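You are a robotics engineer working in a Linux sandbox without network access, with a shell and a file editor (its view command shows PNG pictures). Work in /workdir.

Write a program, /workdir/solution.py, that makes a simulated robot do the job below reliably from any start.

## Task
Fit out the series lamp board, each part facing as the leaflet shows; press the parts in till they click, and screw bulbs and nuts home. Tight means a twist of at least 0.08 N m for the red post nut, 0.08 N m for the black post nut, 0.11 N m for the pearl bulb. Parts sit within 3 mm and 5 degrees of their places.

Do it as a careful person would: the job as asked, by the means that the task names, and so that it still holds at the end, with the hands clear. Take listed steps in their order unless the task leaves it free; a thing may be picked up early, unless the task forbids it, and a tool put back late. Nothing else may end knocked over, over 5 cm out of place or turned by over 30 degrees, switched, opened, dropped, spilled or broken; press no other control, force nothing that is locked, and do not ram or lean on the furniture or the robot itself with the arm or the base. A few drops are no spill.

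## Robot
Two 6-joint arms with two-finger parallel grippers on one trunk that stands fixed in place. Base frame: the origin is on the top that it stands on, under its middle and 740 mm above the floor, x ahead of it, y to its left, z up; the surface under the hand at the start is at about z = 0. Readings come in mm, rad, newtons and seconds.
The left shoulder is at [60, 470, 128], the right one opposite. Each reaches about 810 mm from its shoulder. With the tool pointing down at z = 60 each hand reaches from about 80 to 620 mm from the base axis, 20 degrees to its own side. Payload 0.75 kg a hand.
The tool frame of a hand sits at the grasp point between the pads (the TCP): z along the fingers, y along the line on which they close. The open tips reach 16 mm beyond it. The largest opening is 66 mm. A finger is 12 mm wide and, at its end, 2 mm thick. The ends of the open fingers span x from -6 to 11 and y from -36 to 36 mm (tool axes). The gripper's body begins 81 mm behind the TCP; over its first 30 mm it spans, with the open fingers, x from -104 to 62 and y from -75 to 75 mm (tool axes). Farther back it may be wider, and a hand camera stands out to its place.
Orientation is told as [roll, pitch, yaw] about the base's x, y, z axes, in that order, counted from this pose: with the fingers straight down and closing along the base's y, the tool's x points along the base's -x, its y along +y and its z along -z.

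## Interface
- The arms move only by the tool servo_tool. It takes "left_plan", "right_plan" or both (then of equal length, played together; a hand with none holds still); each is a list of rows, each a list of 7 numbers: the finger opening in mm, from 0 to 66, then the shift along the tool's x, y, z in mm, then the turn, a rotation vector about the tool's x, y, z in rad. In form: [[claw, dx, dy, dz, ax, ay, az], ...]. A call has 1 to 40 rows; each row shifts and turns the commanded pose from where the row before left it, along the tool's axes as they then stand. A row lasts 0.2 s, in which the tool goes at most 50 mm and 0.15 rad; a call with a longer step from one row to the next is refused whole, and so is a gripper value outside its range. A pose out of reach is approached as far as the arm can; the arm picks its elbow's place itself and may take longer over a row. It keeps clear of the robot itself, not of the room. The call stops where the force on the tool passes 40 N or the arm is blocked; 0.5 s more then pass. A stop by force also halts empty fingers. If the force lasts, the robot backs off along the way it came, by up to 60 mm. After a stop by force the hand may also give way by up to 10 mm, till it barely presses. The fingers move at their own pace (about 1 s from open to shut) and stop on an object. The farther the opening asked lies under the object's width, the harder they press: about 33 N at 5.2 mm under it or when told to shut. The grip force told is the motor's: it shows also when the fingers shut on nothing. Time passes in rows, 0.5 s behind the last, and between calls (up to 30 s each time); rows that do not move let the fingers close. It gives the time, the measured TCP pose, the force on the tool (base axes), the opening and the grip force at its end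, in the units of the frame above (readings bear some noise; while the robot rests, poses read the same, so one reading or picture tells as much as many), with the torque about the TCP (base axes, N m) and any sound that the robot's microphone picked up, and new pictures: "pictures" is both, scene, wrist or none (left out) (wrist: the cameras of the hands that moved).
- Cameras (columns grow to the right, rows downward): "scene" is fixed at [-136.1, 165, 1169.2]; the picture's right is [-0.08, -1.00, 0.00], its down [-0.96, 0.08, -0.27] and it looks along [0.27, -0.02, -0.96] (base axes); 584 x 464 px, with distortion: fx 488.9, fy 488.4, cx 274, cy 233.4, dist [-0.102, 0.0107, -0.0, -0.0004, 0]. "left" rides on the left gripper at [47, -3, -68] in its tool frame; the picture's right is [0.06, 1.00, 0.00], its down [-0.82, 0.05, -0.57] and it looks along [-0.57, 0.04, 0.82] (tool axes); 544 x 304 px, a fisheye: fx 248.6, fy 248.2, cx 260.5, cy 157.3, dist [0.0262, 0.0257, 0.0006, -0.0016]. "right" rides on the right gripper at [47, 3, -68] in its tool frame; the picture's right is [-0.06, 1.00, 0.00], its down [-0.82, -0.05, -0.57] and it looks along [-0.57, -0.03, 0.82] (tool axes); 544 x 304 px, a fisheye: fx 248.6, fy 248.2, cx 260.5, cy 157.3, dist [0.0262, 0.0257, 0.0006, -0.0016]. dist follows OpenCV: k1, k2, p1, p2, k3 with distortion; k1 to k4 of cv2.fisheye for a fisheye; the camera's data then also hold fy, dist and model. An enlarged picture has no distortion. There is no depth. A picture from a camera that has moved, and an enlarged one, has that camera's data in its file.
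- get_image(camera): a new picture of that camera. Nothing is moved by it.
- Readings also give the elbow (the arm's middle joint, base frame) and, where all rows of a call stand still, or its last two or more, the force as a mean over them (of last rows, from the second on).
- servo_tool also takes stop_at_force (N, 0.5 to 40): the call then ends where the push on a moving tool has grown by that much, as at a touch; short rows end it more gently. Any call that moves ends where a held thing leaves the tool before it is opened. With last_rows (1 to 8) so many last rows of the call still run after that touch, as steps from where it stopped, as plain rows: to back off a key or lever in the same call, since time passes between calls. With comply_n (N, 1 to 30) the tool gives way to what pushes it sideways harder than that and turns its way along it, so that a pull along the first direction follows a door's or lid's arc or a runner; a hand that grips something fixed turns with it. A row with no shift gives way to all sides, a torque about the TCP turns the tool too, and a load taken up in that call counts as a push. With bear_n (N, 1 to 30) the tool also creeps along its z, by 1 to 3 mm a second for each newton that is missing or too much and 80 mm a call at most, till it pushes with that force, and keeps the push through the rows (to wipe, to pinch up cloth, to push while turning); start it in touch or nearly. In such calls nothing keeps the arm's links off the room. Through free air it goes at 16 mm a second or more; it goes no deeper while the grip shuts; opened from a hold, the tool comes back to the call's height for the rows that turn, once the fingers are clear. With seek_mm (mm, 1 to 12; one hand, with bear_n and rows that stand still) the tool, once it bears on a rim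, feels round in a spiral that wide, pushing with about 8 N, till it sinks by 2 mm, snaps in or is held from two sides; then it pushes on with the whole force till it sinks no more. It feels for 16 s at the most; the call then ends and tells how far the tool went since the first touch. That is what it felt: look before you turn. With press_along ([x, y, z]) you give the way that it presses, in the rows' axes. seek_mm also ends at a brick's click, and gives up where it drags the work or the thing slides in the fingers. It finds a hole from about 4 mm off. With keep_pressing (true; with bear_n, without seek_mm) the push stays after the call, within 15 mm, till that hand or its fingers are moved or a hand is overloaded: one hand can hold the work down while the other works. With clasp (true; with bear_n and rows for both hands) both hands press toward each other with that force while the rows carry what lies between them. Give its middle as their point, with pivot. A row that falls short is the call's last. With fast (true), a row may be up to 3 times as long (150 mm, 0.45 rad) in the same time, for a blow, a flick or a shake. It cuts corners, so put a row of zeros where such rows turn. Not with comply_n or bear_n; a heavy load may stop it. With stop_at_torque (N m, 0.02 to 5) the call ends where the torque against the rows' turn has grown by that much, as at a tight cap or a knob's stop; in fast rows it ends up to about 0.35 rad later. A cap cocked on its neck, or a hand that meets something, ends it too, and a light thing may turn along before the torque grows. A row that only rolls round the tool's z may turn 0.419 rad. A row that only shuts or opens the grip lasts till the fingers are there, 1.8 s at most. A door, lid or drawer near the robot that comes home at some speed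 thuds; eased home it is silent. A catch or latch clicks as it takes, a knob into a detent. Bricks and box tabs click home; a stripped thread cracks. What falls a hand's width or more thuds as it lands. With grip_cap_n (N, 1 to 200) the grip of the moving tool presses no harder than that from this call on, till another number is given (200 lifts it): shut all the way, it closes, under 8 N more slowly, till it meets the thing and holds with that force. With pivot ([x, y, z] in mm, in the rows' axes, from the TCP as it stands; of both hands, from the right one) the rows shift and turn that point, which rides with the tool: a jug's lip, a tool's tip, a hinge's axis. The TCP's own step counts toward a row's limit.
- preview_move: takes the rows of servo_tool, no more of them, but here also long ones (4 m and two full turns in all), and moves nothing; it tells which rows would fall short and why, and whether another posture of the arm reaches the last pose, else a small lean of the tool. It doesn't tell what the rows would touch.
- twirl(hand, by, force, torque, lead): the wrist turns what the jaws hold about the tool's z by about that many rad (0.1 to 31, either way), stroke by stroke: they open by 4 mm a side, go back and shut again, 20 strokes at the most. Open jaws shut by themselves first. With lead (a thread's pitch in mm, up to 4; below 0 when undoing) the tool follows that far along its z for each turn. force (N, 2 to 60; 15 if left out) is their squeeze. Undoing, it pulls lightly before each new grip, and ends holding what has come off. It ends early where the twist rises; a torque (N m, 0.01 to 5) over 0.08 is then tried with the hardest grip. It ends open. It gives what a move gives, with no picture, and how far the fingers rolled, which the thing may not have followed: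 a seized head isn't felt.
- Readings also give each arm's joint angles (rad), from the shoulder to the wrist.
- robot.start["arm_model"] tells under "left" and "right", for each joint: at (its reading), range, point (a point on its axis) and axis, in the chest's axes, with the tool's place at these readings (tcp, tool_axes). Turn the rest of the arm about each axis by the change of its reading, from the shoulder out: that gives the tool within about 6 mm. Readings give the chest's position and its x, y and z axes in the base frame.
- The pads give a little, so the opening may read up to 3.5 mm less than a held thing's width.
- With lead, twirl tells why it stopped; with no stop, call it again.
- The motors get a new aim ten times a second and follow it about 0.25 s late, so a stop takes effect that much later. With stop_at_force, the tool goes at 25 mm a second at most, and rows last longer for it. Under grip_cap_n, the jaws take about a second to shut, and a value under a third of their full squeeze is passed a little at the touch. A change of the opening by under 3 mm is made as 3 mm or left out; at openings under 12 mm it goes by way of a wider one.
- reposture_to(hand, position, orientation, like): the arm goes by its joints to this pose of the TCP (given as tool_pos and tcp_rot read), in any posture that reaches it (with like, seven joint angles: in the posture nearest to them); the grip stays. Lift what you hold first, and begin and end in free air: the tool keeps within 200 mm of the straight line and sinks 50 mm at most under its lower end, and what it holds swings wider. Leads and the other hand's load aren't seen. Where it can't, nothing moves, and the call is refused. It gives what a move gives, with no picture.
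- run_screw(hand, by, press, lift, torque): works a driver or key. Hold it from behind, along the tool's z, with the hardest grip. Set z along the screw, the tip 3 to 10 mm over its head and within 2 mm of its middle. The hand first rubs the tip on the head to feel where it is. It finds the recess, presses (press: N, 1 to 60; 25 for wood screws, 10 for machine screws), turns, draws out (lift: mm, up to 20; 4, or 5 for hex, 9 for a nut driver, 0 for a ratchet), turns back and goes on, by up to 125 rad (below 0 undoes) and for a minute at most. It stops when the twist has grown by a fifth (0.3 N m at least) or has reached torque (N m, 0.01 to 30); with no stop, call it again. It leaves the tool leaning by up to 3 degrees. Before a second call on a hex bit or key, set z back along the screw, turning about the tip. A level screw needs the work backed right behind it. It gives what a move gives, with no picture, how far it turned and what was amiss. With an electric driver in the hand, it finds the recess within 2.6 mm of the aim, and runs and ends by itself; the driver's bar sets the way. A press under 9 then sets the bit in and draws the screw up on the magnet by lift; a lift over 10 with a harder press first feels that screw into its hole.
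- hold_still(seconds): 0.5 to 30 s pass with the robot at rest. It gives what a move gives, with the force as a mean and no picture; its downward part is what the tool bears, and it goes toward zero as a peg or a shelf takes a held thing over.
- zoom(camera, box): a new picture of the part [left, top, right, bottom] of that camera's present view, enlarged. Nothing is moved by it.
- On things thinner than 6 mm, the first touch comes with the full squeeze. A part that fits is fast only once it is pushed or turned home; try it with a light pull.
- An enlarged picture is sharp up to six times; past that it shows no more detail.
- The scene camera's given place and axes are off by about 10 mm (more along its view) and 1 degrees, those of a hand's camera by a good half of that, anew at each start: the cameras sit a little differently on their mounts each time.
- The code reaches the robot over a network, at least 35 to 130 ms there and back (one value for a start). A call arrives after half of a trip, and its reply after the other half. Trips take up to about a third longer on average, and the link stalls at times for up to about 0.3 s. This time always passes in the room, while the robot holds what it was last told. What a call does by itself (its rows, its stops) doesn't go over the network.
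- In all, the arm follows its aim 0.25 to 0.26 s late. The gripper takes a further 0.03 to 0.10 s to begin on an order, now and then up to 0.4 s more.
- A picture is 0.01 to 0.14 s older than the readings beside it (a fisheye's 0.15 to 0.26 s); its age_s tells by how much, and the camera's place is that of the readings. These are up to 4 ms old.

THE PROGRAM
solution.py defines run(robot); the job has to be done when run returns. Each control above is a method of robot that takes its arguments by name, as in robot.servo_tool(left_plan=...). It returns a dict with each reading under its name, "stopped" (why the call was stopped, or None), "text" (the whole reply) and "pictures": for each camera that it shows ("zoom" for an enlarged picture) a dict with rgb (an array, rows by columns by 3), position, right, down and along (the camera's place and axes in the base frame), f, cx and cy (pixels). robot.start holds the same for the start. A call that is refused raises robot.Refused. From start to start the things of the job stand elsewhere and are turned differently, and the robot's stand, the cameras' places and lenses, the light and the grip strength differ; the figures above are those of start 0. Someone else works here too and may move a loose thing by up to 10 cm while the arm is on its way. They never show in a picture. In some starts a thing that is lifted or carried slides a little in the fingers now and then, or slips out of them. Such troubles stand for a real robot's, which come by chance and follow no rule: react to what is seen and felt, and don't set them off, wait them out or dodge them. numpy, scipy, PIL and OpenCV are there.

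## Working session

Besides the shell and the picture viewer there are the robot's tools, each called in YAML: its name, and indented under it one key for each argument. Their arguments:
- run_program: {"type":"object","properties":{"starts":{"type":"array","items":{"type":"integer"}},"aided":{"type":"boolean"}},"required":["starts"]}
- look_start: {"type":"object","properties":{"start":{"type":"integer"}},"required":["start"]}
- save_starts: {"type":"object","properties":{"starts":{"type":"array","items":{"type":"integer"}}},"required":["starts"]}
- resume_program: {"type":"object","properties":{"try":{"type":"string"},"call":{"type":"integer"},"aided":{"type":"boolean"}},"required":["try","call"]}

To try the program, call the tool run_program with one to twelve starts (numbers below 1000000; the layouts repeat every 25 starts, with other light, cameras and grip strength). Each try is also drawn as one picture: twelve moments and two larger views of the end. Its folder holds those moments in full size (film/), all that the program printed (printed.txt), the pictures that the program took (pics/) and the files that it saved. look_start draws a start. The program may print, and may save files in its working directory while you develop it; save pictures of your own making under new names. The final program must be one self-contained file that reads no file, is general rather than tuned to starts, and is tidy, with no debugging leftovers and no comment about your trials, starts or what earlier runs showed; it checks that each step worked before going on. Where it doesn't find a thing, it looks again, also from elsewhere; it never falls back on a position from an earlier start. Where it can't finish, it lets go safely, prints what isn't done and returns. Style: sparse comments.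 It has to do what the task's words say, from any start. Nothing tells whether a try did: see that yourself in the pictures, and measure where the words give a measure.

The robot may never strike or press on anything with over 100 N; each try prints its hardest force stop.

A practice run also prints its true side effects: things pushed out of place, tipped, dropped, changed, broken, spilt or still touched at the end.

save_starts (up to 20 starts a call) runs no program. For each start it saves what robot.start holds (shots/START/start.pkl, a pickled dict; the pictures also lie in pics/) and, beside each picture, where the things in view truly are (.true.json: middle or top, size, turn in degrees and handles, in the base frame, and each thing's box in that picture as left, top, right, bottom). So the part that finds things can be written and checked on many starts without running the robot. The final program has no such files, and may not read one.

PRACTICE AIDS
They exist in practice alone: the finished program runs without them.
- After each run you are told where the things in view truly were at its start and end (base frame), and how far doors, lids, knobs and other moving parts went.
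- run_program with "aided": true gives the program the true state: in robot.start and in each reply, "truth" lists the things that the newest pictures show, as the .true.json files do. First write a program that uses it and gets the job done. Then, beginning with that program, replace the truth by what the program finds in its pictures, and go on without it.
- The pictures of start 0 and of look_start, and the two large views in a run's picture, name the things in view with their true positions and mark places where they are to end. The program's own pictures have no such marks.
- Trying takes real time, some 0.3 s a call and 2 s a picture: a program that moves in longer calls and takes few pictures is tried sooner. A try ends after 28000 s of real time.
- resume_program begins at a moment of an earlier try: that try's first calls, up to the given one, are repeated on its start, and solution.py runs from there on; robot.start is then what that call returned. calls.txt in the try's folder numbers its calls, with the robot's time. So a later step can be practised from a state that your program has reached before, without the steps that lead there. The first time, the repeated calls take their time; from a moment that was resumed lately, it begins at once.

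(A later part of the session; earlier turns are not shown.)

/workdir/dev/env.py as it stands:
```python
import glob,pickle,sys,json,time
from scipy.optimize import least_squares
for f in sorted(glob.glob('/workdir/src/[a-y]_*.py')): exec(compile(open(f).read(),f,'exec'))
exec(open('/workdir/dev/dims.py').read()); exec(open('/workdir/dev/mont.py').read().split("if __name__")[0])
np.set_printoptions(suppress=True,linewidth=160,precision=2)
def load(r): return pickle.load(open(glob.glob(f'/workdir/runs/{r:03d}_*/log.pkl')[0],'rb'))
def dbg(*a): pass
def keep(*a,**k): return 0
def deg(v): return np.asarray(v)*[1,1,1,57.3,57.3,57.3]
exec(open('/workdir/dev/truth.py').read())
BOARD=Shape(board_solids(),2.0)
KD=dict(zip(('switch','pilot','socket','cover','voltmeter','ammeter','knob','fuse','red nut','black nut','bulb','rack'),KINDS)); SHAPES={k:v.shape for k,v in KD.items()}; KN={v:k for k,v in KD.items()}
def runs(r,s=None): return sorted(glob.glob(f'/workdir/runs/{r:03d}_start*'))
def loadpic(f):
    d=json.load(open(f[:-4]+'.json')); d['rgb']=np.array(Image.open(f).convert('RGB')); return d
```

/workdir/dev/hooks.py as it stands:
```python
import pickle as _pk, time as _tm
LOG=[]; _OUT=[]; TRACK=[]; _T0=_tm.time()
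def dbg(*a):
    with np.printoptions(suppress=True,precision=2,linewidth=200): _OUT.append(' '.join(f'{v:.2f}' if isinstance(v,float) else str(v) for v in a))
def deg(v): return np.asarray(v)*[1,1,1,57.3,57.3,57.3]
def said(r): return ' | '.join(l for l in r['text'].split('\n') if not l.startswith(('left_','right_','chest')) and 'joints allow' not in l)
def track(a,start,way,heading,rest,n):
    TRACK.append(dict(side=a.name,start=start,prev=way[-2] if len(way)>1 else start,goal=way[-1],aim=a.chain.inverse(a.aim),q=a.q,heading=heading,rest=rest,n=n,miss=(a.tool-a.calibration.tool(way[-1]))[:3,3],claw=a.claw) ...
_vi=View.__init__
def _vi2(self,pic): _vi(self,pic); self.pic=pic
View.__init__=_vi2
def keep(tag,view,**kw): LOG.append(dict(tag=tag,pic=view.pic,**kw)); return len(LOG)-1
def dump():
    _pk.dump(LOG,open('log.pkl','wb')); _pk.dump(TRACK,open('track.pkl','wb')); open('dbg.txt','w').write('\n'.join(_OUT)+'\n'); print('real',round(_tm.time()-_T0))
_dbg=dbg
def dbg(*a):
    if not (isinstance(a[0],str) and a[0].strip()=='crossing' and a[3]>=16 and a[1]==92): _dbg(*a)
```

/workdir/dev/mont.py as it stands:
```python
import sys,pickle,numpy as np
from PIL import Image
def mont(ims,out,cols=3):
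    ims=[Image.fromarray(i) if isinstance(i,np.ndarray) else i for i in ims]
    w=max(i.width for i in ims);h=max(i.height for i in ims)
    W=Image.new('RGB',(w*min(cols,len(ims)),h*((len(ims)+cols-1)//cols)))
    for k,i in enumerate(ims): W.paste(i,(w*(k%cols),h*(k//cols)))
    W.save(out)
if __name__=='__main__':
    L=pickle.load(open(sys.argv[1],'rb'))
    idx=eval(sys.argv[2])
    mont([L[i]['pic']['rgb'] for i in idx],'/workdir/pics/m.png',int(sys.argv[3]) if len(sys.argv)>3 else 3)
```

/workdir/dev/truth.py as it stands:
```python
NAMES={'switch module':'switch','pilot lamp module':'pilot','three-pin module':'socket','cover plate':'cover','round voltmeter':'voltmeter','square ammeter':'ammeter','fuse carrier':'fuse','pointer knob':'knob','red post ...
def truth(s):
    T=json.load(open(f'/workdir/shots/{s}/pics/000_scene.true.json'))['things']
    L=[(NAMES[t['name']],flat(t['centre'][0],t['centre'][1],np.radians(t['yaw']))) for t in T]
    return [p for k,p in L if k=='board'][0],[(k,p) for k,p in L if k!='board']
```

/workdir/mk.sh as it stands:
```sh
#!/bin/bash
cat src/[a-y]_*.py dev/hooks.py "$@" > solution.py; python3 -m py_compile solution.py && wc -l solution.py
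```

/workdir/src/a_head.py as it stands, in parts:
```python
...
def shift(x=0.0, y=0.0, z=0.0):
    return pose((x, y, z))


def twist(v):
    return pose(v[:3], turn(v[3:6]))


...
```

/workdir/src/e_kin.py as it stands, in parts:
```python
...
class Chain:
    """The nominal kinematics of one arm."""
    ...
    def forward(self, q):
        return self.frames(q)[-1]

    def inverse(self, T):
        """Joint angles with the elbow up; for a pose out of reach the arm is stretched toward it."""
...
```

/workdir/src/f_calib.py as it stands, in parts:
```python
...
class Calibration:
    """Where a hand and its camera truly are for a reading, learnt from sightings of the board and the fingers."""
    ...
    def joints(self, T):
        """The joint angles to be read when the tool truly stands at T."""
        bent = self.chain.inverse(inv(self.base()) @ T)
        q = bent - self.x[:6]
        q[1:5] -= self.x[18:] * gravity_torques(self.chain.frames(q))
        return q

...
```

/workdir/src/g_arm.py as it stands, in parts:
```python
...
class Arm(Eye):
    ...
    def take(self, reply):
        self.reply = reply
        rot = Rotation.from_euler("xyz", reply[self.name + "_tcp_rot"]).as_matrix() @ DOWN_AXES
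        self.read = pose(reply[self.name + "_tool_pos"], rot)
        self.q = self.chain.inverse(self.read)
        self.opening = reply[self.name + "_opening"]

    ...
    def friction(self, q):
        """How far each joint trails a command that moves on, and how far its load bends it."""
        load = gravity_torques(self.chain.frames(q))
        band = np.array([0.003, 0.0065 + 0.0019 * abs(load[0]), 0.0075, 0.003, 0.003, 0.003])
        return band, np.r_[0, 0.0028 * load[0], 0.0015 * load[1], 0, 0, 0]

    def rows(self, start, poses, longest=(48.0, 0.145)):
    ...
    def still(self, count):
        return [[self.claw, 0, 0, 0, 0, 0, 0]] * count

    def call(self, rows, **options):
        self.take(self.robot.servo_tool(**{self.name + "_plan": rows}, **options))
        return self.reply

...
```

```bash
cd /workdir
cat > dev/raw.py <<'EOF'
def bare_arm(robot, side):
    a=Arm.__new__(Arm); a.robot,a.name=robot,side; a.chain=Chain(side); a.take(robot.start); a.calibration=Calibration(a.chain,np.eye(4)); a.claw=0; a.aim=a.read
    a.heading,a.bias,a.moved=np.zeros(6),np.zeros(6),np.zeros(6,bool)
    return a
def show(a,tag,name=None,near=None):
    n=''; r=a.reply; S=a.name
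    if name:
        t=a.robot.get_image(camera='scene'); tr=t.get('truth'); tr=tr['things'] if isinstance(tr,dict) else tr
        n=[(x['centre'],x['yaw'],x['tilt']) for x in tr if x['name']==name and x['centre'][2]>50]
    dbg(tag,r['clock'],np.round(r[S+'_tool_pos'],1),'J6',str(r[S+'_joint angles'][-1]),'op',r[S+'_opening'],'F',r[S+'_force'],'tq',r[S+'_ft_torque'][2],n,'|',' | '.join(l for l in r['text'].split('\n') if not l.startswith(('left','right','chest','clock','truth')))[:130])
EOF
cat > dev/e12.py <<'EOF'
NAME='red post nut'; LEAD=1.0; OPEN=26; N=10
def run(robot):
    try: go(robot)
    finally: dump()
def go(robot):
    a=bare_arm(robot,'left'); show(a,'start',NAME)
    T=a.tool; s=a.chain.sign
    def poise(T):
        q=a.joints(T); q[5]=a.chain.inverse(a.aim)[5]
        goal=a.chain.forward(q-a.friction(q)[1]); rows=a.rows(a.aim,[goal]); a.aim=goal
        return rows
    def roll(angle,step=0.41,lead=0):
        n=int(abs(angle)/step)+1; dz=lead*angle/6.283
        a.aim=a.aim@twist([0,0,dz,0,0,angle])
        return [[a.claw,0,0,dz/n,0,0,angle/n]]*n
    trim=np.zeros(3); T=shift(z=1)@T
    for k in range(N):
        q0=a.q[5]; ang=2.85-s*q0; a.claw=0
        r=a.call(a.still(1)+poise(shift(*trim)@T)+roll(ang,0.41 if k<6 else 0.1 if ang<3.9 else 0.15,LEAD),stop_at_torque=0.1)
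        T=shift(z=-LEAD*s*(a.q[5]-q0)/6.283)@T
        show(a,f'fwd {k} want z {T[2,3]:.1f}',NAME)
        if r['stopped']: a.aim=a.read; break
        a.claw=OPEN
        a.call(a.still(1)+roll(-5.7)); show(a,'back')
        trim+=0.5*(T-a.tool)[:3,3]
    a.call(poise(shift(*trim)@T))
    for k in range(12):
        a.call(roll(0.03 if k<8 else 0.1)+a.still(3)); show(a,f'step cmd {a.chain.inverse(a.aim)[5]:.3f}',NAME if k%3==2 else None)
EOF
./mk.sh dev/raw.py dev/e12.py
```

```text
1830 solution.py
```

resume_program:
  try: "014_start3"
  call: 141
  aided: true

```text
start 3: the program crashed; ended at 343 s after 23 calls; force stops 0; side effects: none; picture: runs/017_start3/film.png
truly, at the start (base frame, mm): series lamp board middle [271.0, 71.0, 38.0], turned -90.0 degrees; switch module middle [333.0, 572.0, 14.0], turned 132.0 degrees; switch module middle [363.0, 322.0, 14.0], turned -17.0 degrees; switch module middle [118.0, 73.0, 14.0], turned -119.0 degrees; pilot lamp module middle [249.0, 500.0, 13.0], turned 6.0 degrees; three-pin module middle [288.0, 365.0, 12.0], turned -55.0 degrees; cover plate middle [431.0, 474.0, 5.0], turned 8.0 degrees; round voltmeter middle [81.0, -292.0, 13.0], turned 9.0 degrees; square ammeter middle [183.0, -248.0, 13.0], turned -120.0 degrees; fuse carrier middle [17.0, 245.0, 15.0], turned 122.0 degrees; fuse carrier middle [143.0, 339.0, 15.0], turned 130.0 degrees; pointer knob middle [269.0, -243.0, 9.0], turned 79.0 degrees; red post nut middle [416.0, -1.0, 9.0], turned 154.0 degrees; black post nut middle [107.0, -29.0, 9.0], turned -150.0 degrees; pearl bulb middle [429.0, 73.0, 38.0], turned -121.0 degrees; pearl bulb middle [202.0, -152.0, 38.0], turned -105.0 degrees
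truly, at the end (base frame, mm): series lamp board middle [270.0, 72.0, 38.0], turned -91.0 degrees; switch module middle [333.0, 572.0, 14.0], turned 132.0 degrees; switch module middle [363.0, 322.0, 14.0], turned -17.0 degrees; switch module middle [118.0, 73.0, 14.0], turned -119.0 degrees; pilot lamp module middle [249.0, 500.0, 13.0], turned 6.0 degrees; three-pin module middle [288.0, 365.0, 12.0], turned -55.0 degrees; cover plate middle [431.0, 474.0, 5.0], turned 8.0 degrees; round voltmeter middle [332.0, 3.0, 49.0], turned -88.0 degrees; square ammeter middle [183.0, -248.0, 13.0], turned -120.0 degrees; pointer knob middle [274.0, 52.0, 57.0], turned -90.0 degrees; red post nut middle [273.0, -13.0, 62.0], turned 174.0 degrees; black post nut middle [107.0, -29.0, 9.0], turned -150.0 degrees; pearl bulb middle [429.0, 73.0, 38.0], turned -121.0 degrees; pearl bulb middle [202.0, -152.0, 38.0], turned -105.0 degrees; pearl bulb middle [156.0, -337.0, 38.0], turned 171.0 degrees; bulb rack middle [345.0, -240.0, 11.0], turned -90.0 degrees
real 92
Traceback (most recent call last):
  File "solution.py", line 1805, in run
    try: go(robot)
         ~~^^^^^^^
  File "solution.py", line 1821, in go
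    r=a.call(a.still(1)+poise(shift(*trim)@T)+roll(ang,0.41 if k<6 else 0.1 if ang<3.9 else 0.15,LEAD),stop_at_torque=0.1)
  File "solution.py", line 781, in call
    self.take(self.robot.servo_tool(**{self.name + "_plan": rows}, **options))
              ~~~~~~~~~~~~~~~~~~~~~^^^^^^^^^^^^^^^^^^^^^^^^^^^^^^^^^^^^^^^^^^
Refused: the rows must be a list of 1 to 40 entries
```

```bash
cd /workdir && cat runs/017*/dbg.txt | cut -c1-300
```

```text
start 275.90 [274.6 -12.4  75.7] J6 0.024 op 14.70 F [-1.0, -1.0, 7.9] tq 0.00 [([274.0, -14.0, 68.0], 91.0, 0)] | 
fwd 0 want z 76.2 279.40 [274.7 -13.6  75.3] J6 -2.838 op 14.70 F [6.6, -14.2, 6.9] tq 0.01 [([274.0, -14.0, 67.0], -74.0, 0)] | 
back 284.20 [273.9 -12.1  75.5] J6 2.836 op 25.80 F [-1.0, 1.6, -1.3] tq -0.01  | 
fwd 1 want z 75.3 289.40 [272.9 -12.   74.7] J6 -2.826 op 14.80 F [-2.8, 3.4, -0.5] tq 0.00 [([273.0, -13.0, 66.0], -31.0, 0)] | 
back 293.30 [274.4 -12.3  74.7] J6 2.852 op 25.90 F [-2.5, 2.6, -1.4] tq 0.01  | 
fwd 2 want z 74.4 297.40 [273.6 -13.   74.3] J6 -2.827 op 14.80 F [0.9, -5.0, 1.3] tq 0.03 [([273.0, -13.0, 66.0], 13.0, 0)] | 
back 301.30 [274.6 -13.   74.7] J6 2.847 op 25.80 F [-1.4, 3.3, -1.4] tq 0.02  | 
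fwd 3 want z 73.5 305.90 [274.2 -13.6  73.9] J6 -2.824 op 14.80 F [-0.2, 1.6, 0.0] tq 0.04 [([273.0, -13.0, 65.0], 59.0, 0)] | 
back 309.80 [275.1 -12.1  72.3] J6 2.855 op 25.80 F [-1.7, 1.2, -1.2] tq 0.00  | 
fwd 4 want z 72.6 315.40 [273.4 -12.6  71.7] J6 -2.826 op 15.40 F [-0.8, -0.3, -0.4] tq 0.04 [([273.0, -13.0, 64.0], 98.0, 0)] | 
back 319.40 [273.9 -12.2  72.2] J6 2.854 op 26.20 F [-0.8, 1.7, -1.3] tq -0.01  | 
fwd 5 want z 71.7 324.20 [273.7 -12.9  71.4] J6 -2.831 op 15.50 F [-0.6, -0.7, 0.7] tq 0.05 [([273.0, -13.0, 63.0], 137.0, 0)] | 
back 328.60 [274.3 -12.2  71.4] J6 2.841 op 25.60 F [-5.0, 11.3, -2.8] tq 0.02  | 
fwd 6 want z 70.8 339.10 [273.7 -12.6  70.7] J6 -2.826 op 15.80 F [-3.0, 6.4, -0.2] tq 0.03 [([273.0, -13.0, 62.0], 174.0, 0)] | 
back 343.00 [274.5 -12.8  70.9] J6 2.852 op 25.80 F [0.3, -2.6, 0.7] tq 0.04  | 
```

```bash
cd /workdir && tail -4 runs/017*/calls.txt
cat > dev/e13.py <<'EOF'
NAME='red post nut'; LEAD=1.0; OPEN=26; N=10
def run(robot):
    try: go(robot)
    finally: dump()
def go(robot):
    a=bare_arm(robot,'left'); show(a,'start',NAME)
    T=a.tool; s=a.chain.sign
    def roll(angle,step=0.41,lead=0):
        n=int(abs(angle)/step)+1; dz=lead*angle/6.283
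        return [[a.claw,0,0,dz/n,0,0,angle/n]]*n
    a.claw=0
    a.call(a.still(1)); show(a,'shut')
    for k in range(3):
        r=a.call(roll(1.7,0.05,1),stop_at_torque=0.1); show(a,'fwd',NAME)
        if r['stopped']: break
    for k in range(14):
        a.call(roll(0.02 if k<8 else 0.08)+a.still(3)); show(a,f'step',NAME if k%3==2 else None)
EOF
./mk.sh dev/raw.py dev/e13.py
```

```text
160 328.6 s servo_tool
161 339.1 s servo_tool
162 339.2 s get_image
163 343.0 s servo_tool
1819 solution.py
```

resume_program:
  try: "017_start3"
  call: 163
  aided: true

```text
start 3: the program ran to its end; ended at 372 s after 22 calls; force stops 0; side effects: sl nut red is still touched; picture: runs/018_start3/film.png
truly, at the start (base frame, mm): series lamp board middle [271.0, 71.0, 38.0], turned -90.0 degrees; switch module middle [333.0, 572.0, 14.0], turned 132.0 degrees; switch module middle [363.0, 322.0, 14.0], turned -17.0 degrees; switch module middle [118.0, 73.0, 14.0], turned -119.0 degrees; pilot lamp module middle [249.0, 500.0, 13.0], turned 6.0 degrees; three-pin module middle [288.0, 365.0, 12.0], turned -55.0 degrees; cover plate middle [431.0, 474.0, 5.0], turned 8.0 degrees; round voltmeter middle [81.0, -292.0, 13.0], turned 9.0 degrees; square ammeter middle [183.0, -248.0, 13.0], turned -120.0 degrees; fuse carrier middle [17.0, 245.0, 15.0], turned 122.0 degrees; fuse carrier middle [143.0, 339.0, 15.0], turned 130.0 degrees; pointer knob middle [269.0, -243.0, 9.0], turned 79.0 degrees; red post nut middle [416.0, -1.0, 9.0], turned 154.0 degrees; black post nut middle [107.0, -29.0, 9.0], turned -150.0 degrees; pearl bulb middle [429.0, 73.0, 38.0], turned -121.0 degrees; pearl bulb middle [202.0, -152.0, 38.0], turned -105.0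 degrees
truly, at the end (base frame, mm): series lamp board middle [270.0, 72.0, 38.0], turned -91.0 degrees; switch module middle [333.0, 572.0, 14.0], turned 132.0 degrees; switch module middle [363.0, 322.0, 14.0], turned -17.0 degrees; switch module middle [118.0, 73.0, 14.0], turned -119.0 degrees; pilot lamp module middle [249.0, 500.0, 13.0], turned 6.0 degrees; three-pin module middle [288.0, 365.0, 12.0], turned -55.0 degrees; cover plate middle [431.0, 474.0, 5.0], turned 8.0 degrees; round voltmeter middle [332.0, 3.0, 49.0], turned -88.0 degrees; square ammeter middle [183.0, -248.0, 13.0], turned -120.0 degrees; pointer knob middle [274.0, 52.0, 57.0], turned -90.0 degrees; red post nut middle [273.0, -13.0, 62.0], turned 91.0 degrees; black post nut middle [107.0, -29.0, 9.0], turned -150.0 degrees; pearl bulb middle [429.0, 73.0, 38.0], turned -121.0 degrees; pearl bulb middle [202.0, -152.0, 38.0], turned -105.0 degrees; pearl bulb middle [156.0, -337.0, 38.0], turned 171.0 degrees; bulb rack middle [345.0, -240.0, 11.0], turned -90.0 degrees
real 180
```

```bash
cd /workdir && cat runs/018*/dbg.txt | cut -c1-300
```

```text
start 343.00 [274.5 -12.9  70.8] J6 2.852 op 25.80 F [0.3, -4.2, 0.4] tq 0.02 [([273.0, -13.0, 62.0], 174.0, 0)] | 
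shut 344.10 [273.4 -13.6  70.6] J6 2.866 op 15.40 F [4.3, -10.1, 4.6] tq 0.01  | 
fwd 351.90 [272.2 -13.1  70.4] J6 1.609 op 15.10 F [3.6, -11.2, 5.5] tq -0.04 [([273.0, -13.0, 62.0], 99.0, 0)] | stopped in row 27 (left hand): the torque grew by the amount asked; the commanded pose is now the measured one
step 353.40 [272.2 -13.1  70.4] J6 1.607 op 15.10 F [-1.9, 1.5, -0.5] tq 0.18  | 
step 354.90 [272.1 -13.1  70.4] J6 1.588 op 15.10 F [3.8, -13.1, 8.0] tq 0.15  | 
step 356.30 [272.1 -13.1  70.4] J6 1.566 op 15.00 F [-5.1, 11.9, -1.0] tq 0.16 [([273.0, -13.0, 62.0], 96.0, 0)] | 
step 357.90 [272.1 -13.1  70.4] J6 1.553 op 15.00 F [-1.3, 2.3, 0.4] tq 0.22  | 
step 359.30 [272.1 -13.   70.4] J6 1.531 op 15.00 F [4.8, -12.6, 8.2] tq 0.19  | 
step 360.70 [272.  -13.   70.4] J6 1.504 op 15.00 F [-5.9, 11.5, 0.4] tq 0.17 [([273.0, -13.0, 62.0], 92.0, 0)] | 
step 362.20 [272.  -13.   70.4] J6 1.492 op 15.00 F [-2.1, 3.0, -0.5] tq 0.16  | 
step 363.70 [272.  -13.   70.4] J6 1.477 op 15.00 F [3.3, -11.4, 5.7] tq 0.28  | 
step 365.10 [271.5 -12.8  70.4] J6 1.396 op 15.30 F [-2.2, 2.9, 0.6] tq 0.32 [([273.0, -13.0, 62.0], 91.0, 0)] | 
step 366.60 [270.9 -12.7  70.4] J6 1.316 op 15.50 F [-1.0, 1.2, 0.4] tq 0.27  | 
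step 368.00 [270.  -12.4  70.4] J6 1.225 op 15.30 F [-3.8, 7.7, 0.0] tq 0.08  | 
step 369.40 [269.5 -12.1  70.5] J6 1.147 op 14.80 F [-4.8, 8.8, 0.4] tq 0.16 [([273.0, -13.0, 62.0], 91.0, 0)] | 
step 370.90 [268.6 -11.5  70.3] J6 1.059 op 14.60 F [-7.6, 13.2, -0.2] tq 0.08  | 
step 372.40 [268.2 -11.1  70.3] J6 0.993 op 14.10 F [-6.5, 13.0, 0.1] tq 0.21  | 
```

```bash
cd /workdir && cat > dev/e14.py <<'EOF'
NAME='pearl bulb'; LEAD=3.6; OPEN=53; N=5
def run(robot):
    try: go(robot)
    finally: dump()
def go(robot):
    a=bare_arm(robot,'left'); show(a,'start',NAME)
    T=a.tool; s=a.chain.sign
    def poise(T):
        q=a.joints(T); q[5]=a.chain.inverse(a.aim)[5]
        goal=a.chain.forward(q-a.friction(q)[1]); rows=a.rows(a.aim,[goal]); a.aim=goal
        return rows
    def roll(angle,step=0.41,lead=0):
        n=int(abs(angle)/step)+1; dz=lead*angle/6.283
        a.aim=a.aim@twist([0,0,dz,0,0,angle])
        return [[a.claw,0,0,dz/n,0,0,angle/n]]*n
    trim=np.zeros(3); total=0; stopped=False
    for k in range(N):
        a.claw=0
        a.call(a.still(1)+poise(shift(*trim)@T))
        while 2.8-s*a.q[5]>0.1 and not stopped:
            q0=a.q[5]; ang=min(2.85-s*q0,2.9)
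            r=a.call(roll(ang,0.3 if total<4 else 0.08,LEAD),stop_at_torque=0.08)
            T=shift(z=-LEAD*s*(a.q[5]-q0)/6.283)@T; total+=s*(a.q[5]-q0)
            show(a,f'fwd {k} total {total:.2f} want z {T[2,3]:.1f}',NAME)
            stopped=r['stopped']
        if stopped: a.aim=a.read; break
        a.claw=OPEN
        a.call(a.still(1)+roll(-5.7)); show(a,'back')
        trim+=0.5*(T-a.tool)[:3,3]
    a.call(poise(shift(*trim)@T))
    for k in range(24):
        a.call(roll(0.03 if k<12 else 0.06)+a.still(3)); show(a,f'step lag {s*(a.chain.inverse(a.aim)[5]-a.q[5]):.3f}',NAME if k%3==2 else None)
EOF
./mk.sh dev/raw.py dev/e14.py
```

```text
1834 solution.py
```

resume_program:
  try: "014_start3"
  call: 270
  aided: true

```text
start 3: the program ran to its end; ended at 601 s after 53 calls; force stops 0; side effects: sl bulb0 is still touched; picture: runs/019_start3/film.png
truly, at the start (base frame, mm): series lamp board middle [271.0, 71.0, 38.0], turned -90.0 degrees; switch module middle [333.0, 572.0, 14.0], turned 132.0 degrees; switch module middle [363.0, 322.0, 14.0], turned -17.0 degrees; switch module middle [118.0, 73.0, 14.0], turned -119.0 degrees; pilot lamp module middle [249.0, 500.0, 13.0], turned 6.0 degrees; three-pin module middle [288.0, 365.0, 12.0], turned -55.0 degrees; cover plate middle [431.0, 474.0, 5.0], turned 8.0 degrees; round voltmeter middle [81.0, -292.0, 13.0], turned 9.0 degrees; square ammeter middle [183.0, -248.0, 13.0], turned -120.0 degrees; fuse carrier middle [17.0, 245.0, 15.0], turned 122.0 degrees; fuse carrier middle [143.0, 339.0, 15.0], turned 130.0 degrees; pointer knob middle [269.0, -243.0, 9.0], turned 79.0 degrees; red post nut middle [416.0, -1.0, 9.0], turned 154.0 degrees; black post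 nut middle [107.0, -29.0, 9.0], turned -150.0 degrees; pearl bulb middle [429.0, 73.0, 38.0], turned -121.0 degrees; pearl bulb middle [202.0, -152.0, 38.0], turned -105.0 degrees
truly, at the end (base frame, mm): series lamp board middle [276.0, 73.0, 38.0], turned -93.0 degrees; switch module middle [333.0, 572.0, 14.0], turned 132.0 degrees; switch module middle [118.0, 73.0, 14.0], turned -119.0 degrees; three-pin module middle [288.0, 365.0, 12.0], turned -55.0 degrees; cover plate middle [431.0, 474.0, 5.0], turned 8.0 degrees; round voltmeter middle [335.0, 2.0, 49.0], turned -90.0 degrees; square ammeter middle [183.0, -248.0, 13.0], turned -120.0 degrees; fuse carrier middle [286.0, 208.0, 66.0], turned 87.0 degrees; fuse carrier middle [282.0, 133.0, 66.0], turned 87.0 degrees; pointer knob middle [279.0, 53.0, 57.0], turned -92.0 degrees; red post nut middle [276.0, -12.0, 67.0], turned -105.0 degrees; black post nut middle [105.0, -64.0, 9.0], turned -137.0 degrees; pearl bulb middle [342.0, 140.0, 94.0], turned 66.0 degrees; pearl bulb middle [202.0, -152.0, 38.0], turned -105.0 degrees; pearl bulb middle [156.0, -337.0, 38.0], turned 171.0 degrees; series lamp leaflet middle [577.0, 59.0, 133.0], turned -88.0 degrees
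real 411
```

```bash
cd /workdir && cat runs/019*/dbg.txt | cut -c1-300
```

```text
start 502.30 [334.  142.2 121.3] J6 0.113 op 40.20 F [-1.0, -1.1, 5.8] tq 0.02 [([335.0, 141.0, 103.0], -112.0, 0)] | 
fwd 0 total 2.89 want z 119.6 507.60 [335.4 142.5 119. ] J6 -2.779 op 39.90 F [2.5, -1.8, -4.9] tq 0.09 [([334.0, 143.0, 101.0], 81.0, 0)] | 
back 511.90 [334.6 141.8 119.4] J6 2.899 op 52.90 F [0.6, -1.1, -1.1] tq -0.02  | 
fwd 1 total 5.78 want z 118.0 517.40 [333.7 143.7 117.2] J6 0.023 op 39.50 F [-0.1, -0.1, 0.6] tq 0.06 [([334.0, 142.0, 100.0], -85.0, 0)] | 
fwd 1 total 8.67 want z 116.3 525.30 [334.8 143.3 115.2] J6 -2.861 op 39.30 F [-2.0, 1.2, -3.8] tq 0.02 [([334.0, 143.0, 98.0], 109.0, 0)] | 
back 529.20 [334.  142.2 115.8] J6 2.824 op 53.30 F [2.0, -0.2, -1.1] tq 0.04  | 
fwd 2 total 11.56 want z 114.7 542.60 [333.2 144.7 114. ] J6 -0.056 op 39.30 F [-1.3, 0.5, -0.4] tq 0.06 [([334.0, 143.0, 96.0], -56.0, 0)] | 
fwd 2 total 14.34 want z 113.1 554.40 [333.7 143.5 113.3] J6 -2.843 op 39.30 F [1.6, -3.9, -2.2] tq 0.05 [([332.0, 144.0, 96.0], 145.0, 1)] | 
back 558.30 [333.9 142.6 114.2] J6 2.833 op 53.30 F [4.8, -6.5, 0.2] tq -0.02  | 
fwd 3 total 15.34 want z 112.5 565.10 [332.5 143.  113.7] J6 1.848 op 40.00 F [4.1, -5.6, 6.6] tq -0.18 [([333.0, 144.0, 94.0], 88.0, 0)] | stopped in row 14 (left hand): the torque grew by the amount asked; the commanded pose is now the measured one
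step lag 0.019 567.60 [332.4 143.  113.7] J6 1.838 op 40.00 F [1.9, -3.5, 1.8] tq 0.09  | 
step lag 0.024 569.00 [332.4 143.  113.7] J6 1.812 op 40.00 F [5.3, -6.0, 3.9] tq 0.16  | 
step lag 0.019 570.40 [332.4 143.  113.6] J6 1.78 op 40.00 F [4.8, -5.4, 3.2] tq 0.14 [([333.0, 144.0, 94.0], 84.0, 0)] | 
step lag 0.020 572.00 [332.4 143.1 113.6] J6 1.749 op 40.00 F [1.2, -3.2, 0.9] tq 0.17  | 
step lag 0.024 573.40 [332.3 143.1 113.6] J6 1.723 op 40.00 F [4.8, -5.9, 4.1] tq 0.20  | 
step lag 0.027 574.80 [332.3 143.2 113.6] J6 1.696 op 40.00 F [-1.0, 1.1, -4.4] tq 0.21 [([333.0, 144.0, 94.0], 79.0, 0)] | 
step lag 0.024 576.40 [332.3 143.2 113.5] J6 1.663 op 40.00 F [-1.2, 0.5, -3.5] tq 0.23  | 
step lag 0.031 577.80 [332.3 143.2 113.5] J6 1.641 op 40.00 F [-1.3, -0.2, -4.4] tq 0.22  | 
step lag 0.023 579.20 [332.3 143.3 113.5] J6 1.6 op 40.00 F [-2.2, 1.0, -5.6] tq 0.27 [([333.0, 144.0, 94.0], 74.0, 0)] | 
step lag 0.030 580.70 [332.2 143.3 113.4] J6 1.578 op 40.00 F [1.6, -2.4, -3.0] tq 0.27  | 
step lag 0.029 582.10 [332.2 143.4 113.4] J6 1.548 op 40.00 F [-1.4, -0.5, -4.6] tq 0.28  | 
step lag 0.021 583.50 [332.3 143.4 113.4] J6 1.511 op 40.00 F [-2.7, 0.7, -4.5] tq 0.22 [([333.0, 144.0, 94.0], 68.0, 0)] | 
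step lag 0.056 585.10 [332.9 143.2 113.4] J6 1.485 op 40.00 F [-3.2, 2.4, -9.0] tq 0.76  | 
step lag 0.075 586.50 [333.6 143.2 113.4] J6 1.443 op 40.00 F [-4.9, 3.6, -10.9] tq 1.00  | 
step lag 0.090 587.90 [335.  143.  113.4] J6 1.398 op 40.20 F [-1.6, -1.7, -8.8] tq 1.26 [([335.0, 143.0, 94.0], 68.0, 0)] | 
step lag 0.085 589.40 [335.  142.8 113.3] J6 1.333 op 40.70 F [-1.5, -0.4, -9.0] tq 1.21  | 
step lag 0.090 590.80 [334.2 142.4 113.2] J6 1.279 op 41.20 F [-4.0, 2.6, -12.0] tq 1.20  | 
step lag 0.079 592.30 [334.  142.  113.3] J6 1.208 op 41.40 F [-5.2, 4.9, -11.9] tq 1.10 [([336.0, 142.0, 94.0], 67.0, 0)] | 
step lag 0.066 593.80 [333.9 141.7 113.3] J6 1.134 op 41.30 F [-3.1, 3.5, -11.8] tq 0.82  | 
step lag 0.086 595.30 [333.9 141.6 113.3] J6 1.096 op 41.20 F [-3.1, 1.7, -11.5] tq 1.10  | 
step lag 0.048 596.70 [333.4 141.5 113.2] J6 0.998 op 40.20 F [3.4, -5.8, -2.5] tq 0.63 [([340.0, 141.0, 94.0], 66.0, 0)] | 
step lag 0.053 598.30 [332.6 141.7 113.1] J6 0.942 op 39.80 F [-1.1, -1.7, -4.6] tq 0.70  | 
step lag 0.064 599.70 [332.4 141.7 113.1] J6 0.894 op 39.50 F [0.8, -3.6, -1.5] tq 0.82  | 
step lag 0.071 601.30 [332.4 141.7 113.1] J6 0.841 op 39.60 F [1.5, -4.7, -2.4] tq 0.89 [([342.0, 140.0, 94.0], 66.0, 0)] | 
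```

```bash
cd /workdir
cat runs/014*/dbg.txt | sed -n '/== voltmeter/,/== red nut/p' | cut -c1-200; cat > /tmp/t.py <<'EOF'
exec(open('/workdir/dev/env.py').read())
T=pickle.load(open(glob.glob('/workdir/runs/014_*/track.pkl')[0],'rb'))
k=0
for t in T:
    d=(t['goal']-t['start'])*1000
    if np.abs(d).max()<30 and k<44:
        k+=1
        print(t['side'][0],'want',np.round(d,1),'got',np.round((t['q']-t['start'])*1000,1),'lead',np.round((t['aim']-t['q'])*1000,0),'miss',np.round(t['miss'],1))
EOF
python3 /tmp/t.py
```

```text
== voltmeter (68, 63) 97.40
      preview every row is in reach
  route right final 6.75 lean 0 w 50.40 d 4.50 at [  79.01 -309.25] 9.48
    part 21 0.72 0.72 [0.06 1.78 1.57 0.52 0.18 0.35]
    near 23 0.73 [-0.25  0.02 -1.03  0.08  0.01 -0.06]
      settled 1 [-0.17  0.08 -0.06]
    grip 49.60 50.40 33.30
    held 24 0.71 in tool [ 0.7   0.36  0.24  0.18 -0.09 -4.52] H [ 2.52  0.12 30.81]
    board 25 0.48 784 [-0.4   0.28 -0.01  0.05  0.04  0.06]
      settled 5 [-0.05 -0.27 -0.44]
    offered [-0.27  0.05 51.44 -0.32 -0.17 -0.05]
      bear 8 [4.3, 8.9, 12.0] clock: 132.6
      at [ 0.98  0.08 39.42  0.15  0.06 -0.07]
      at [ 0.98  0.08 39.42  0.15  0.06 -0.07]
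      bear 26 [-4.7, -5.3, 28.9] clock: 134.8 | heard: snap
      at [-0.29  0.34 37.28  1.    1.62 -0.21]
    let go [-0.71  0.31 -1.91]
== knob (20, 4) 138.00
  route right final 20.05 lean 0.20 w 26 d 4 at [ 265.94 -257.91] 79.27
    part 27 0.65 0.65 [ 1.04 -0.19 -0.37 -0.34 -0.02 -0.33]
    near 29 0.60 [ 0.35 -0.21  0.32  0.05 -0.12  0.17]
      settled 0 [ 0.36 -0.5  -0.2 ]
    grip 23.90 26 32.80
    held 30 0.65 in tool [-0.41  0.17 -0.55 -0.   -0.19 -0.53] H [-0.45  0.17 19.85]
    board 31 0.54 1342 [-0.31 -0.29 -0.03  0.23 -0.1   0.02]
      settled 0 [-0.1  -0.23 -1.31]
    offered [-0.23  0.1  62.31 -0.18  0.05  0.04]
      bear 8 [-0.8, 4.4, 13.8] clock: 162.1
      at [ 0.36  0.68 48.95 -0.15  0.25 -0.14]
      at [ 0.36  0.68 48.95 -0.15  0.25 -0.14]
      bear 26 [-5.1, -3.8, 29.8] clock: 164.3 | heard: snap
      at [ 0.2   2.03 45.98  0.56  1.3  -0.39]
    let go [-1.32  1.47  0.23]
== fuse carrier (-135, 4) 167.60
  route left final 4.77 lean 0 w 13.50 d 4.00 at [  8.32 227.85] 122.30
    part 33 0.79 0.79 [-0.38 -0.96  0.16 -0.05  0.02  0.12]
    near 35 0.73 [ 0.11 -0.14  1.55 -0.53 -0.19  0.02]
      settled 0 [-0.05 -0.58  0.79]
    grip 12.90 13.50 33.00
    held 36 0.55 in tool [-0.32  0.35  4.8   0.43  0.55  0.04] H [ 1.48  0.1  37.5 ]
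    board 37 0.50 1056 [ 0.54 -0.29 -0.05  0.11 -0.09 -0.05]
      settled 2 [ 0.11 -0.12  0.85]
    offered [ 0.12  0.11 62.15  0.3  -0.13 -0.11]
      bear 8 [-2.3, 3.9, 2.2] clock: 198.2
      at [-2.57 -1.79 60.16 -0.    0.32 -0.11]
      bear 20 [1.2, -2.4, 5.3] clock: 209.3 | the left tool went since the first touch: [-0.5, 4.1, -8.4] | stopped in row 8 (left hand): it sank and bears again, or is held from two sides; the comman
      at [ 1.34 -1.15 51.63  0.43  0.84 -0.  ]
      bear 26 [-6.0, 5.6, 26.6] clock: 211.5 | heard: snap
      at [-0.94 -1.14 49.35 -0.47  2.02 -0.1 ]
    let go [-0.   0.   0.2]
== fuse carrier (-60, 4) 215.40
      preview every row is in reach
  route left final 6.52 lean 0 w 13.50 d 4.00 at [132.93 323.09] 130.55
    part 39 0.77 0.77 [-0.54 -0.42  0.7   0.4   1.27 -0.04]
    near 41 0.73 [ 0.43 -0.37  1.19 -0.04 -0.05  0.  ]
      settled 0 [ 0.22 -0.52  0.37]
    grip 12.70 13.50 32.90
    held 42 0.58 in tool [-0.72  0.27  6.37  0.49  1.32 -0.16] H [ 1.46 -0.02 39.46]
    board 43 0.53 1055 [ 0.4  -0.03  0.26  0.04  0.03 -0.02]
      settled 1 [-0.42 -0.08  0.63]
    offered [ 0.08 -0.42 62.37  0.02  0.17 -0.17]
      bear 8 [4.1, -3.6, 7.6] clock: 234.9
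      at [-0.67 -0.48 57.79 -0.82  1.35 -0.26]
      bear 20 [-3.6, 4.9, -7.3] clock: 241.8 | the left tool went since the first touch: [-0.2, 0.1, -4.2] | stopped in row 8 (left hand): it sank and bears again, or is held from two sides; the comma
      at [-0.86 -0.4  53.01 -1.31  2.3   0.11]
      bear 26 [-3.3, 6.8, 30.8] clock: 244.0 | heard: snap
      at [-2.08 -1.45 48.76 -1.98  3.31  0.15]
    let go [ 0.2 -0.1  0. ]
== red nut (85, 4) 248.10
r want [ 5.   6.9  1.3 -0.  -8.1  5. ] got [ 4.2  6.4  1.3 -0.2 -7.7  1.6] lead [ 4.  5.  2.  4. -7.  0.] miss [ 0.2 -0.1  0.1]
r want [ 0.6  1.6 -8.5 -0.   6.9  0.7] got [-0.5  4.8 -5.5 -0.1  5.2  6.3] lead [  2.  -9. -14.  -1.   5.   2.] miss [ 0.3 -0.7 -2.7]
r want [  1.1   2.3 -13.2   0.   10.8   1.1] got [  1.1   2.8 -10.7   1.    5.9   2.8] lead [  3.  -6. -18.  -2.  10.   2.] miss [ 0.   0.5 -1. ]
r want [-0.4 -2.9  2.  -0.   1.  -0.4] got [ 0.8  1.1 -5.1 -2.6 10.2  0.4] lead [  1. -36.  -3.   0.   1.   1.] miss [-0.4 -0.4 -0.1]
r want [-0.1  3.8 -7.3 -0.   3.5 -0.1] got [-0.3 -0.6 -4.7 -0.2 -1.1 -0.2] lead [  1. -12. -14.   1.   5.   1.] miss [0.4 0.4 1.7]
r want [ 0.3 -3.7 12.2 -0.  -8.6  0.3] got [-0.1 -0.6  5.1  1.2 -3.1 -2. ] lead [  2. -38.  -0.  -1.  -4.   3.] miss [0.1 0.3 0.4]
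l want [ 2.5  1.7 -3.4 -0.   1.7  2.5] got [-0.   0.6 -0.3 -0.  -0.2 -0. ] lead [  3.  -2. -13.  -1.  -1.   5.] miss [ 0.3  1.  -0.5]
l want [ 2.5  1.1 -3.1 -0.   2.   2.5] got [ 2.9  2.4 -1.5 -0.7 -0.1  3.2] lead [  2.  -2. -16.   0.   2.   4.] miss [-0.1  0.1 -0.9]
l want [ 5.5 -3.7  7.  -0.2 -3.3  5.6] got [ 3.4 -1.8  6.5  1.8 -3.6  2.8] lead [  4. -42.   5.   0.  -5.   5.] miss [ 0.5  0.1 -0.6]
l want [  0.   15.8 -29.8   0.   13.9  -0. ] got [ -0.3  -1.2 -11.1  -0.1   2.4  -0.3] lead [ -2. -12. -16.   1.   3.  -4.] miss [ 0.4 -0.1  4.4]
l want [  0.4  -4.3  23.1  -0.  -18.8   0.5] got [ 0.2 -0.   3.1 -1.5 -8.7  0.3] lead [ -1. -44.  10.   2. -11.  -3.] miss [ 1.3 -1.   3.5]
l want [  2.9   6.6  11.1 -11.3 -20.7   9.9] got [  1.2  10.    1.6 -10.5  -8.5  11.9] lead [  3.  -9.   4.  -4. -10.   2.] miss [0.6 0.6 1. ]
l want [ 1.4  2.4 -1.   0.  -1.4  1.4] got [  3.3   2.    2.5  -4.2 -12.3   4. ] lead [ 1. -8. -4.  0.  0. -0.] miss [ 0.4 -1.3 -0.8]
l want [-0.1 -7.   9.9 -0.  -2.9 -0.1] got [ 0.1 -0.7  9.7  0.2 -0.   0. ] lead [  0. -41.   1.   0.  -2.  -0.] miss [-0.5  0.7 -3.3]
l want [ -0.3   2.1 -14.9   0.   12.8  -0.5] got [ 0.3 -0.2 -0.2 -2.   1.5  0.6] lead [ -1. -19. -21.   2.  12.  -2.] miss [-0.4  1.1 -3.1]
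l want [  0.2   3.4 -16.4   0.   13.1  -0.1] got [  0.3   0.4 -26.6   0.   25.2  -0.2] lead [ -0.  -9. -10.   2.  -0.  -2.] miss [ 0.  -0.1  4.6]
l want [ -0.1   2.   11.9  -0.  -13.9   0.2] got [ -0.4   0.8  17.7   0.9 -22.5  -0.1] lead [-0. -6. -7.  1.  5. -1.] miss [ 0.1 -0.4 -1.1]
r want [ 1.9  0.7 -4.4  0.   3.7  1.9] got [ 3.4  3.9 -5.5  0.3  5.9  2.2] lead [ -3.  -1. -26.  -6.  12.   4.] miss [-0.8 -0.3 -1.2]
l want [ 1.5  1.5 -1.   0.  -0.5  1.4] got [ 0.1  5.8 -2.4 -0.3  2.6 -1.8] lead [ 1. -5. -5.  3. -5.  4.] miss [ 0.3  0.6 -1.5]
l want [ 1.5  0.8 -6.2  0.   5.4  1.6] got [-0.4  3.6 -8.7  1.1  6.  -0.6] lead [  4.  -7. -10.   2.  -2.   6.] miss [ 0.8 -0.  -0.5]
l want [ 1.3 -2.   1.4  0.   0.6  1.3] got [ 1.9 -0.  -0.7  3.1  0.3  3.3] lead [  3. -27.  -4.  -1.  -1.   4.] miss [-0.3 -1.  -0.3]
l want [-2.4 -2.3  2.5 -0.  -0.1 -2.4] got [ 0.2 -0.9  2.4  0.  -1.5  0.2] lead [ -3. -35.  -1.  -1.   0.  -1.] miss [-0.7 -1.  -0.6]
l want [-2.7 -1.4  0.1 -0.   1.3 -2.6] got [-1.8 -0.9  1.3 -0.  -0.4 -1.8] lead [ -4. -37.  -2.  -1.   2.  -2.] miss [-0.3 -0.3 -0.6]
r want [ 0.1  5.3 -5.9  0.   0.7  0.1] got [-0.4  5.8 -1.7  2.2 -4.  -1.3] lead [ -4.   5. -14.  -0.  -2.  -6.] miss [-0.6 -0.4 -1.2]
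l want [ 2.3 -1.2  0.6  0.   0.6  2.3] got [ 3.4 -0.3  6.4 -2.  -3.   4. ] lead [  2. -14.  -5.   0.  -1.   4.] miss [-0.7  0.6 -2. ]
l want [ 0.2  1.6 -9.   0.   7.4  0.1] got [ 2.3 -0.9  1.1 -0.  -2.2  2.3] lead [  0.  -5. -21.   1.   9.   2.] miss [-1.2  0.1 -2. ]
l want [-2.   0.8 -8.   0.   7.1 -2.2] got [-0.5  1.6 -8.   0.   5.4 -0.6] lead [ -3.  -5. -21.   1.  11.  -1.] miss [-0.1 -0.7 -0.3]
l want [-1.5 -1.5  1.1 -0.   0.5 -1.5] got [-0.7 -0.4 -0.8  0.2  9.2 -0.9] lead [ -4. -19. -14.   0.   2.  -2.] miss [-1.1  0.6  0.1]
l want [-0.9  5.4 -6.7 -0.   1.3 -0.9] got [-4.2  0.2 -8.3  4.   1.  -7.2] lead [ -1.  -3. -16.  -4.   2.   5.] miss [0.7 0.  2.4]
r want [ 2.3  3.6 -4.2  0.   0.6  2.3] got [ 3.8  7.  -0.8 -4.  -1.6  5.8] lead [  1.  -4. -10.   1.  -4.  -1.] miss [-0.3 -1.  -2. ]
r want [ 0.6 -0.6 -7.2  0.   7.8  0.6] got [ 0.6 -0.3 -6.8 -0.   5.1  0.5] lead [  1.  -9. -12.   1.   1.   0.] miss [ 0.1  0.3 -0.2]
l want [ 2.4  3.7 -2.9  0.  -0.7  2.4] got [ 5.9  0.6  4.6 -7.1 -5.1  4.7] lead [  0.  -3. -12.   4.  -3.   0.] miss [-0.7  0.6 -0.7]
l want [ 0.3  3.  -7.1  0.   4.1  0.1] got [ 0.1  1.  -0.3 -0.  -0.7  0.1] lead [  1.  -1. -19.   4.   3.   1.] miss [-0.3  0.6 -1.1]
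l want [ 0.2  1.9 -6.8  0.   4.8 -0. ] got [  0.3   6.5 -11.    0.2   3.5   0.2] lead [  1.  -6. -14.   3.   4.   0.] miss [ 0.6 -1.1 -1. ]
l want [-0.2 -5.5  5.8 -0.  -0.3 -0.2] got [-0.2 -1.1  2.4  4.  -0.7 -0.6] lead [  1. -32.  -2.  -0.   4.   1.] miss [-0.1 -1.2 -1.2]
l want [-2.  -3.8  2.3 -0.   1.4 -2.1] got [-0.1 -0.9  0.6 -0.8  5.3 -0.2] lead [ -3. -41.   1.   0.   0.  -4.] miss [-0.9 -0.2 -0.9]
```

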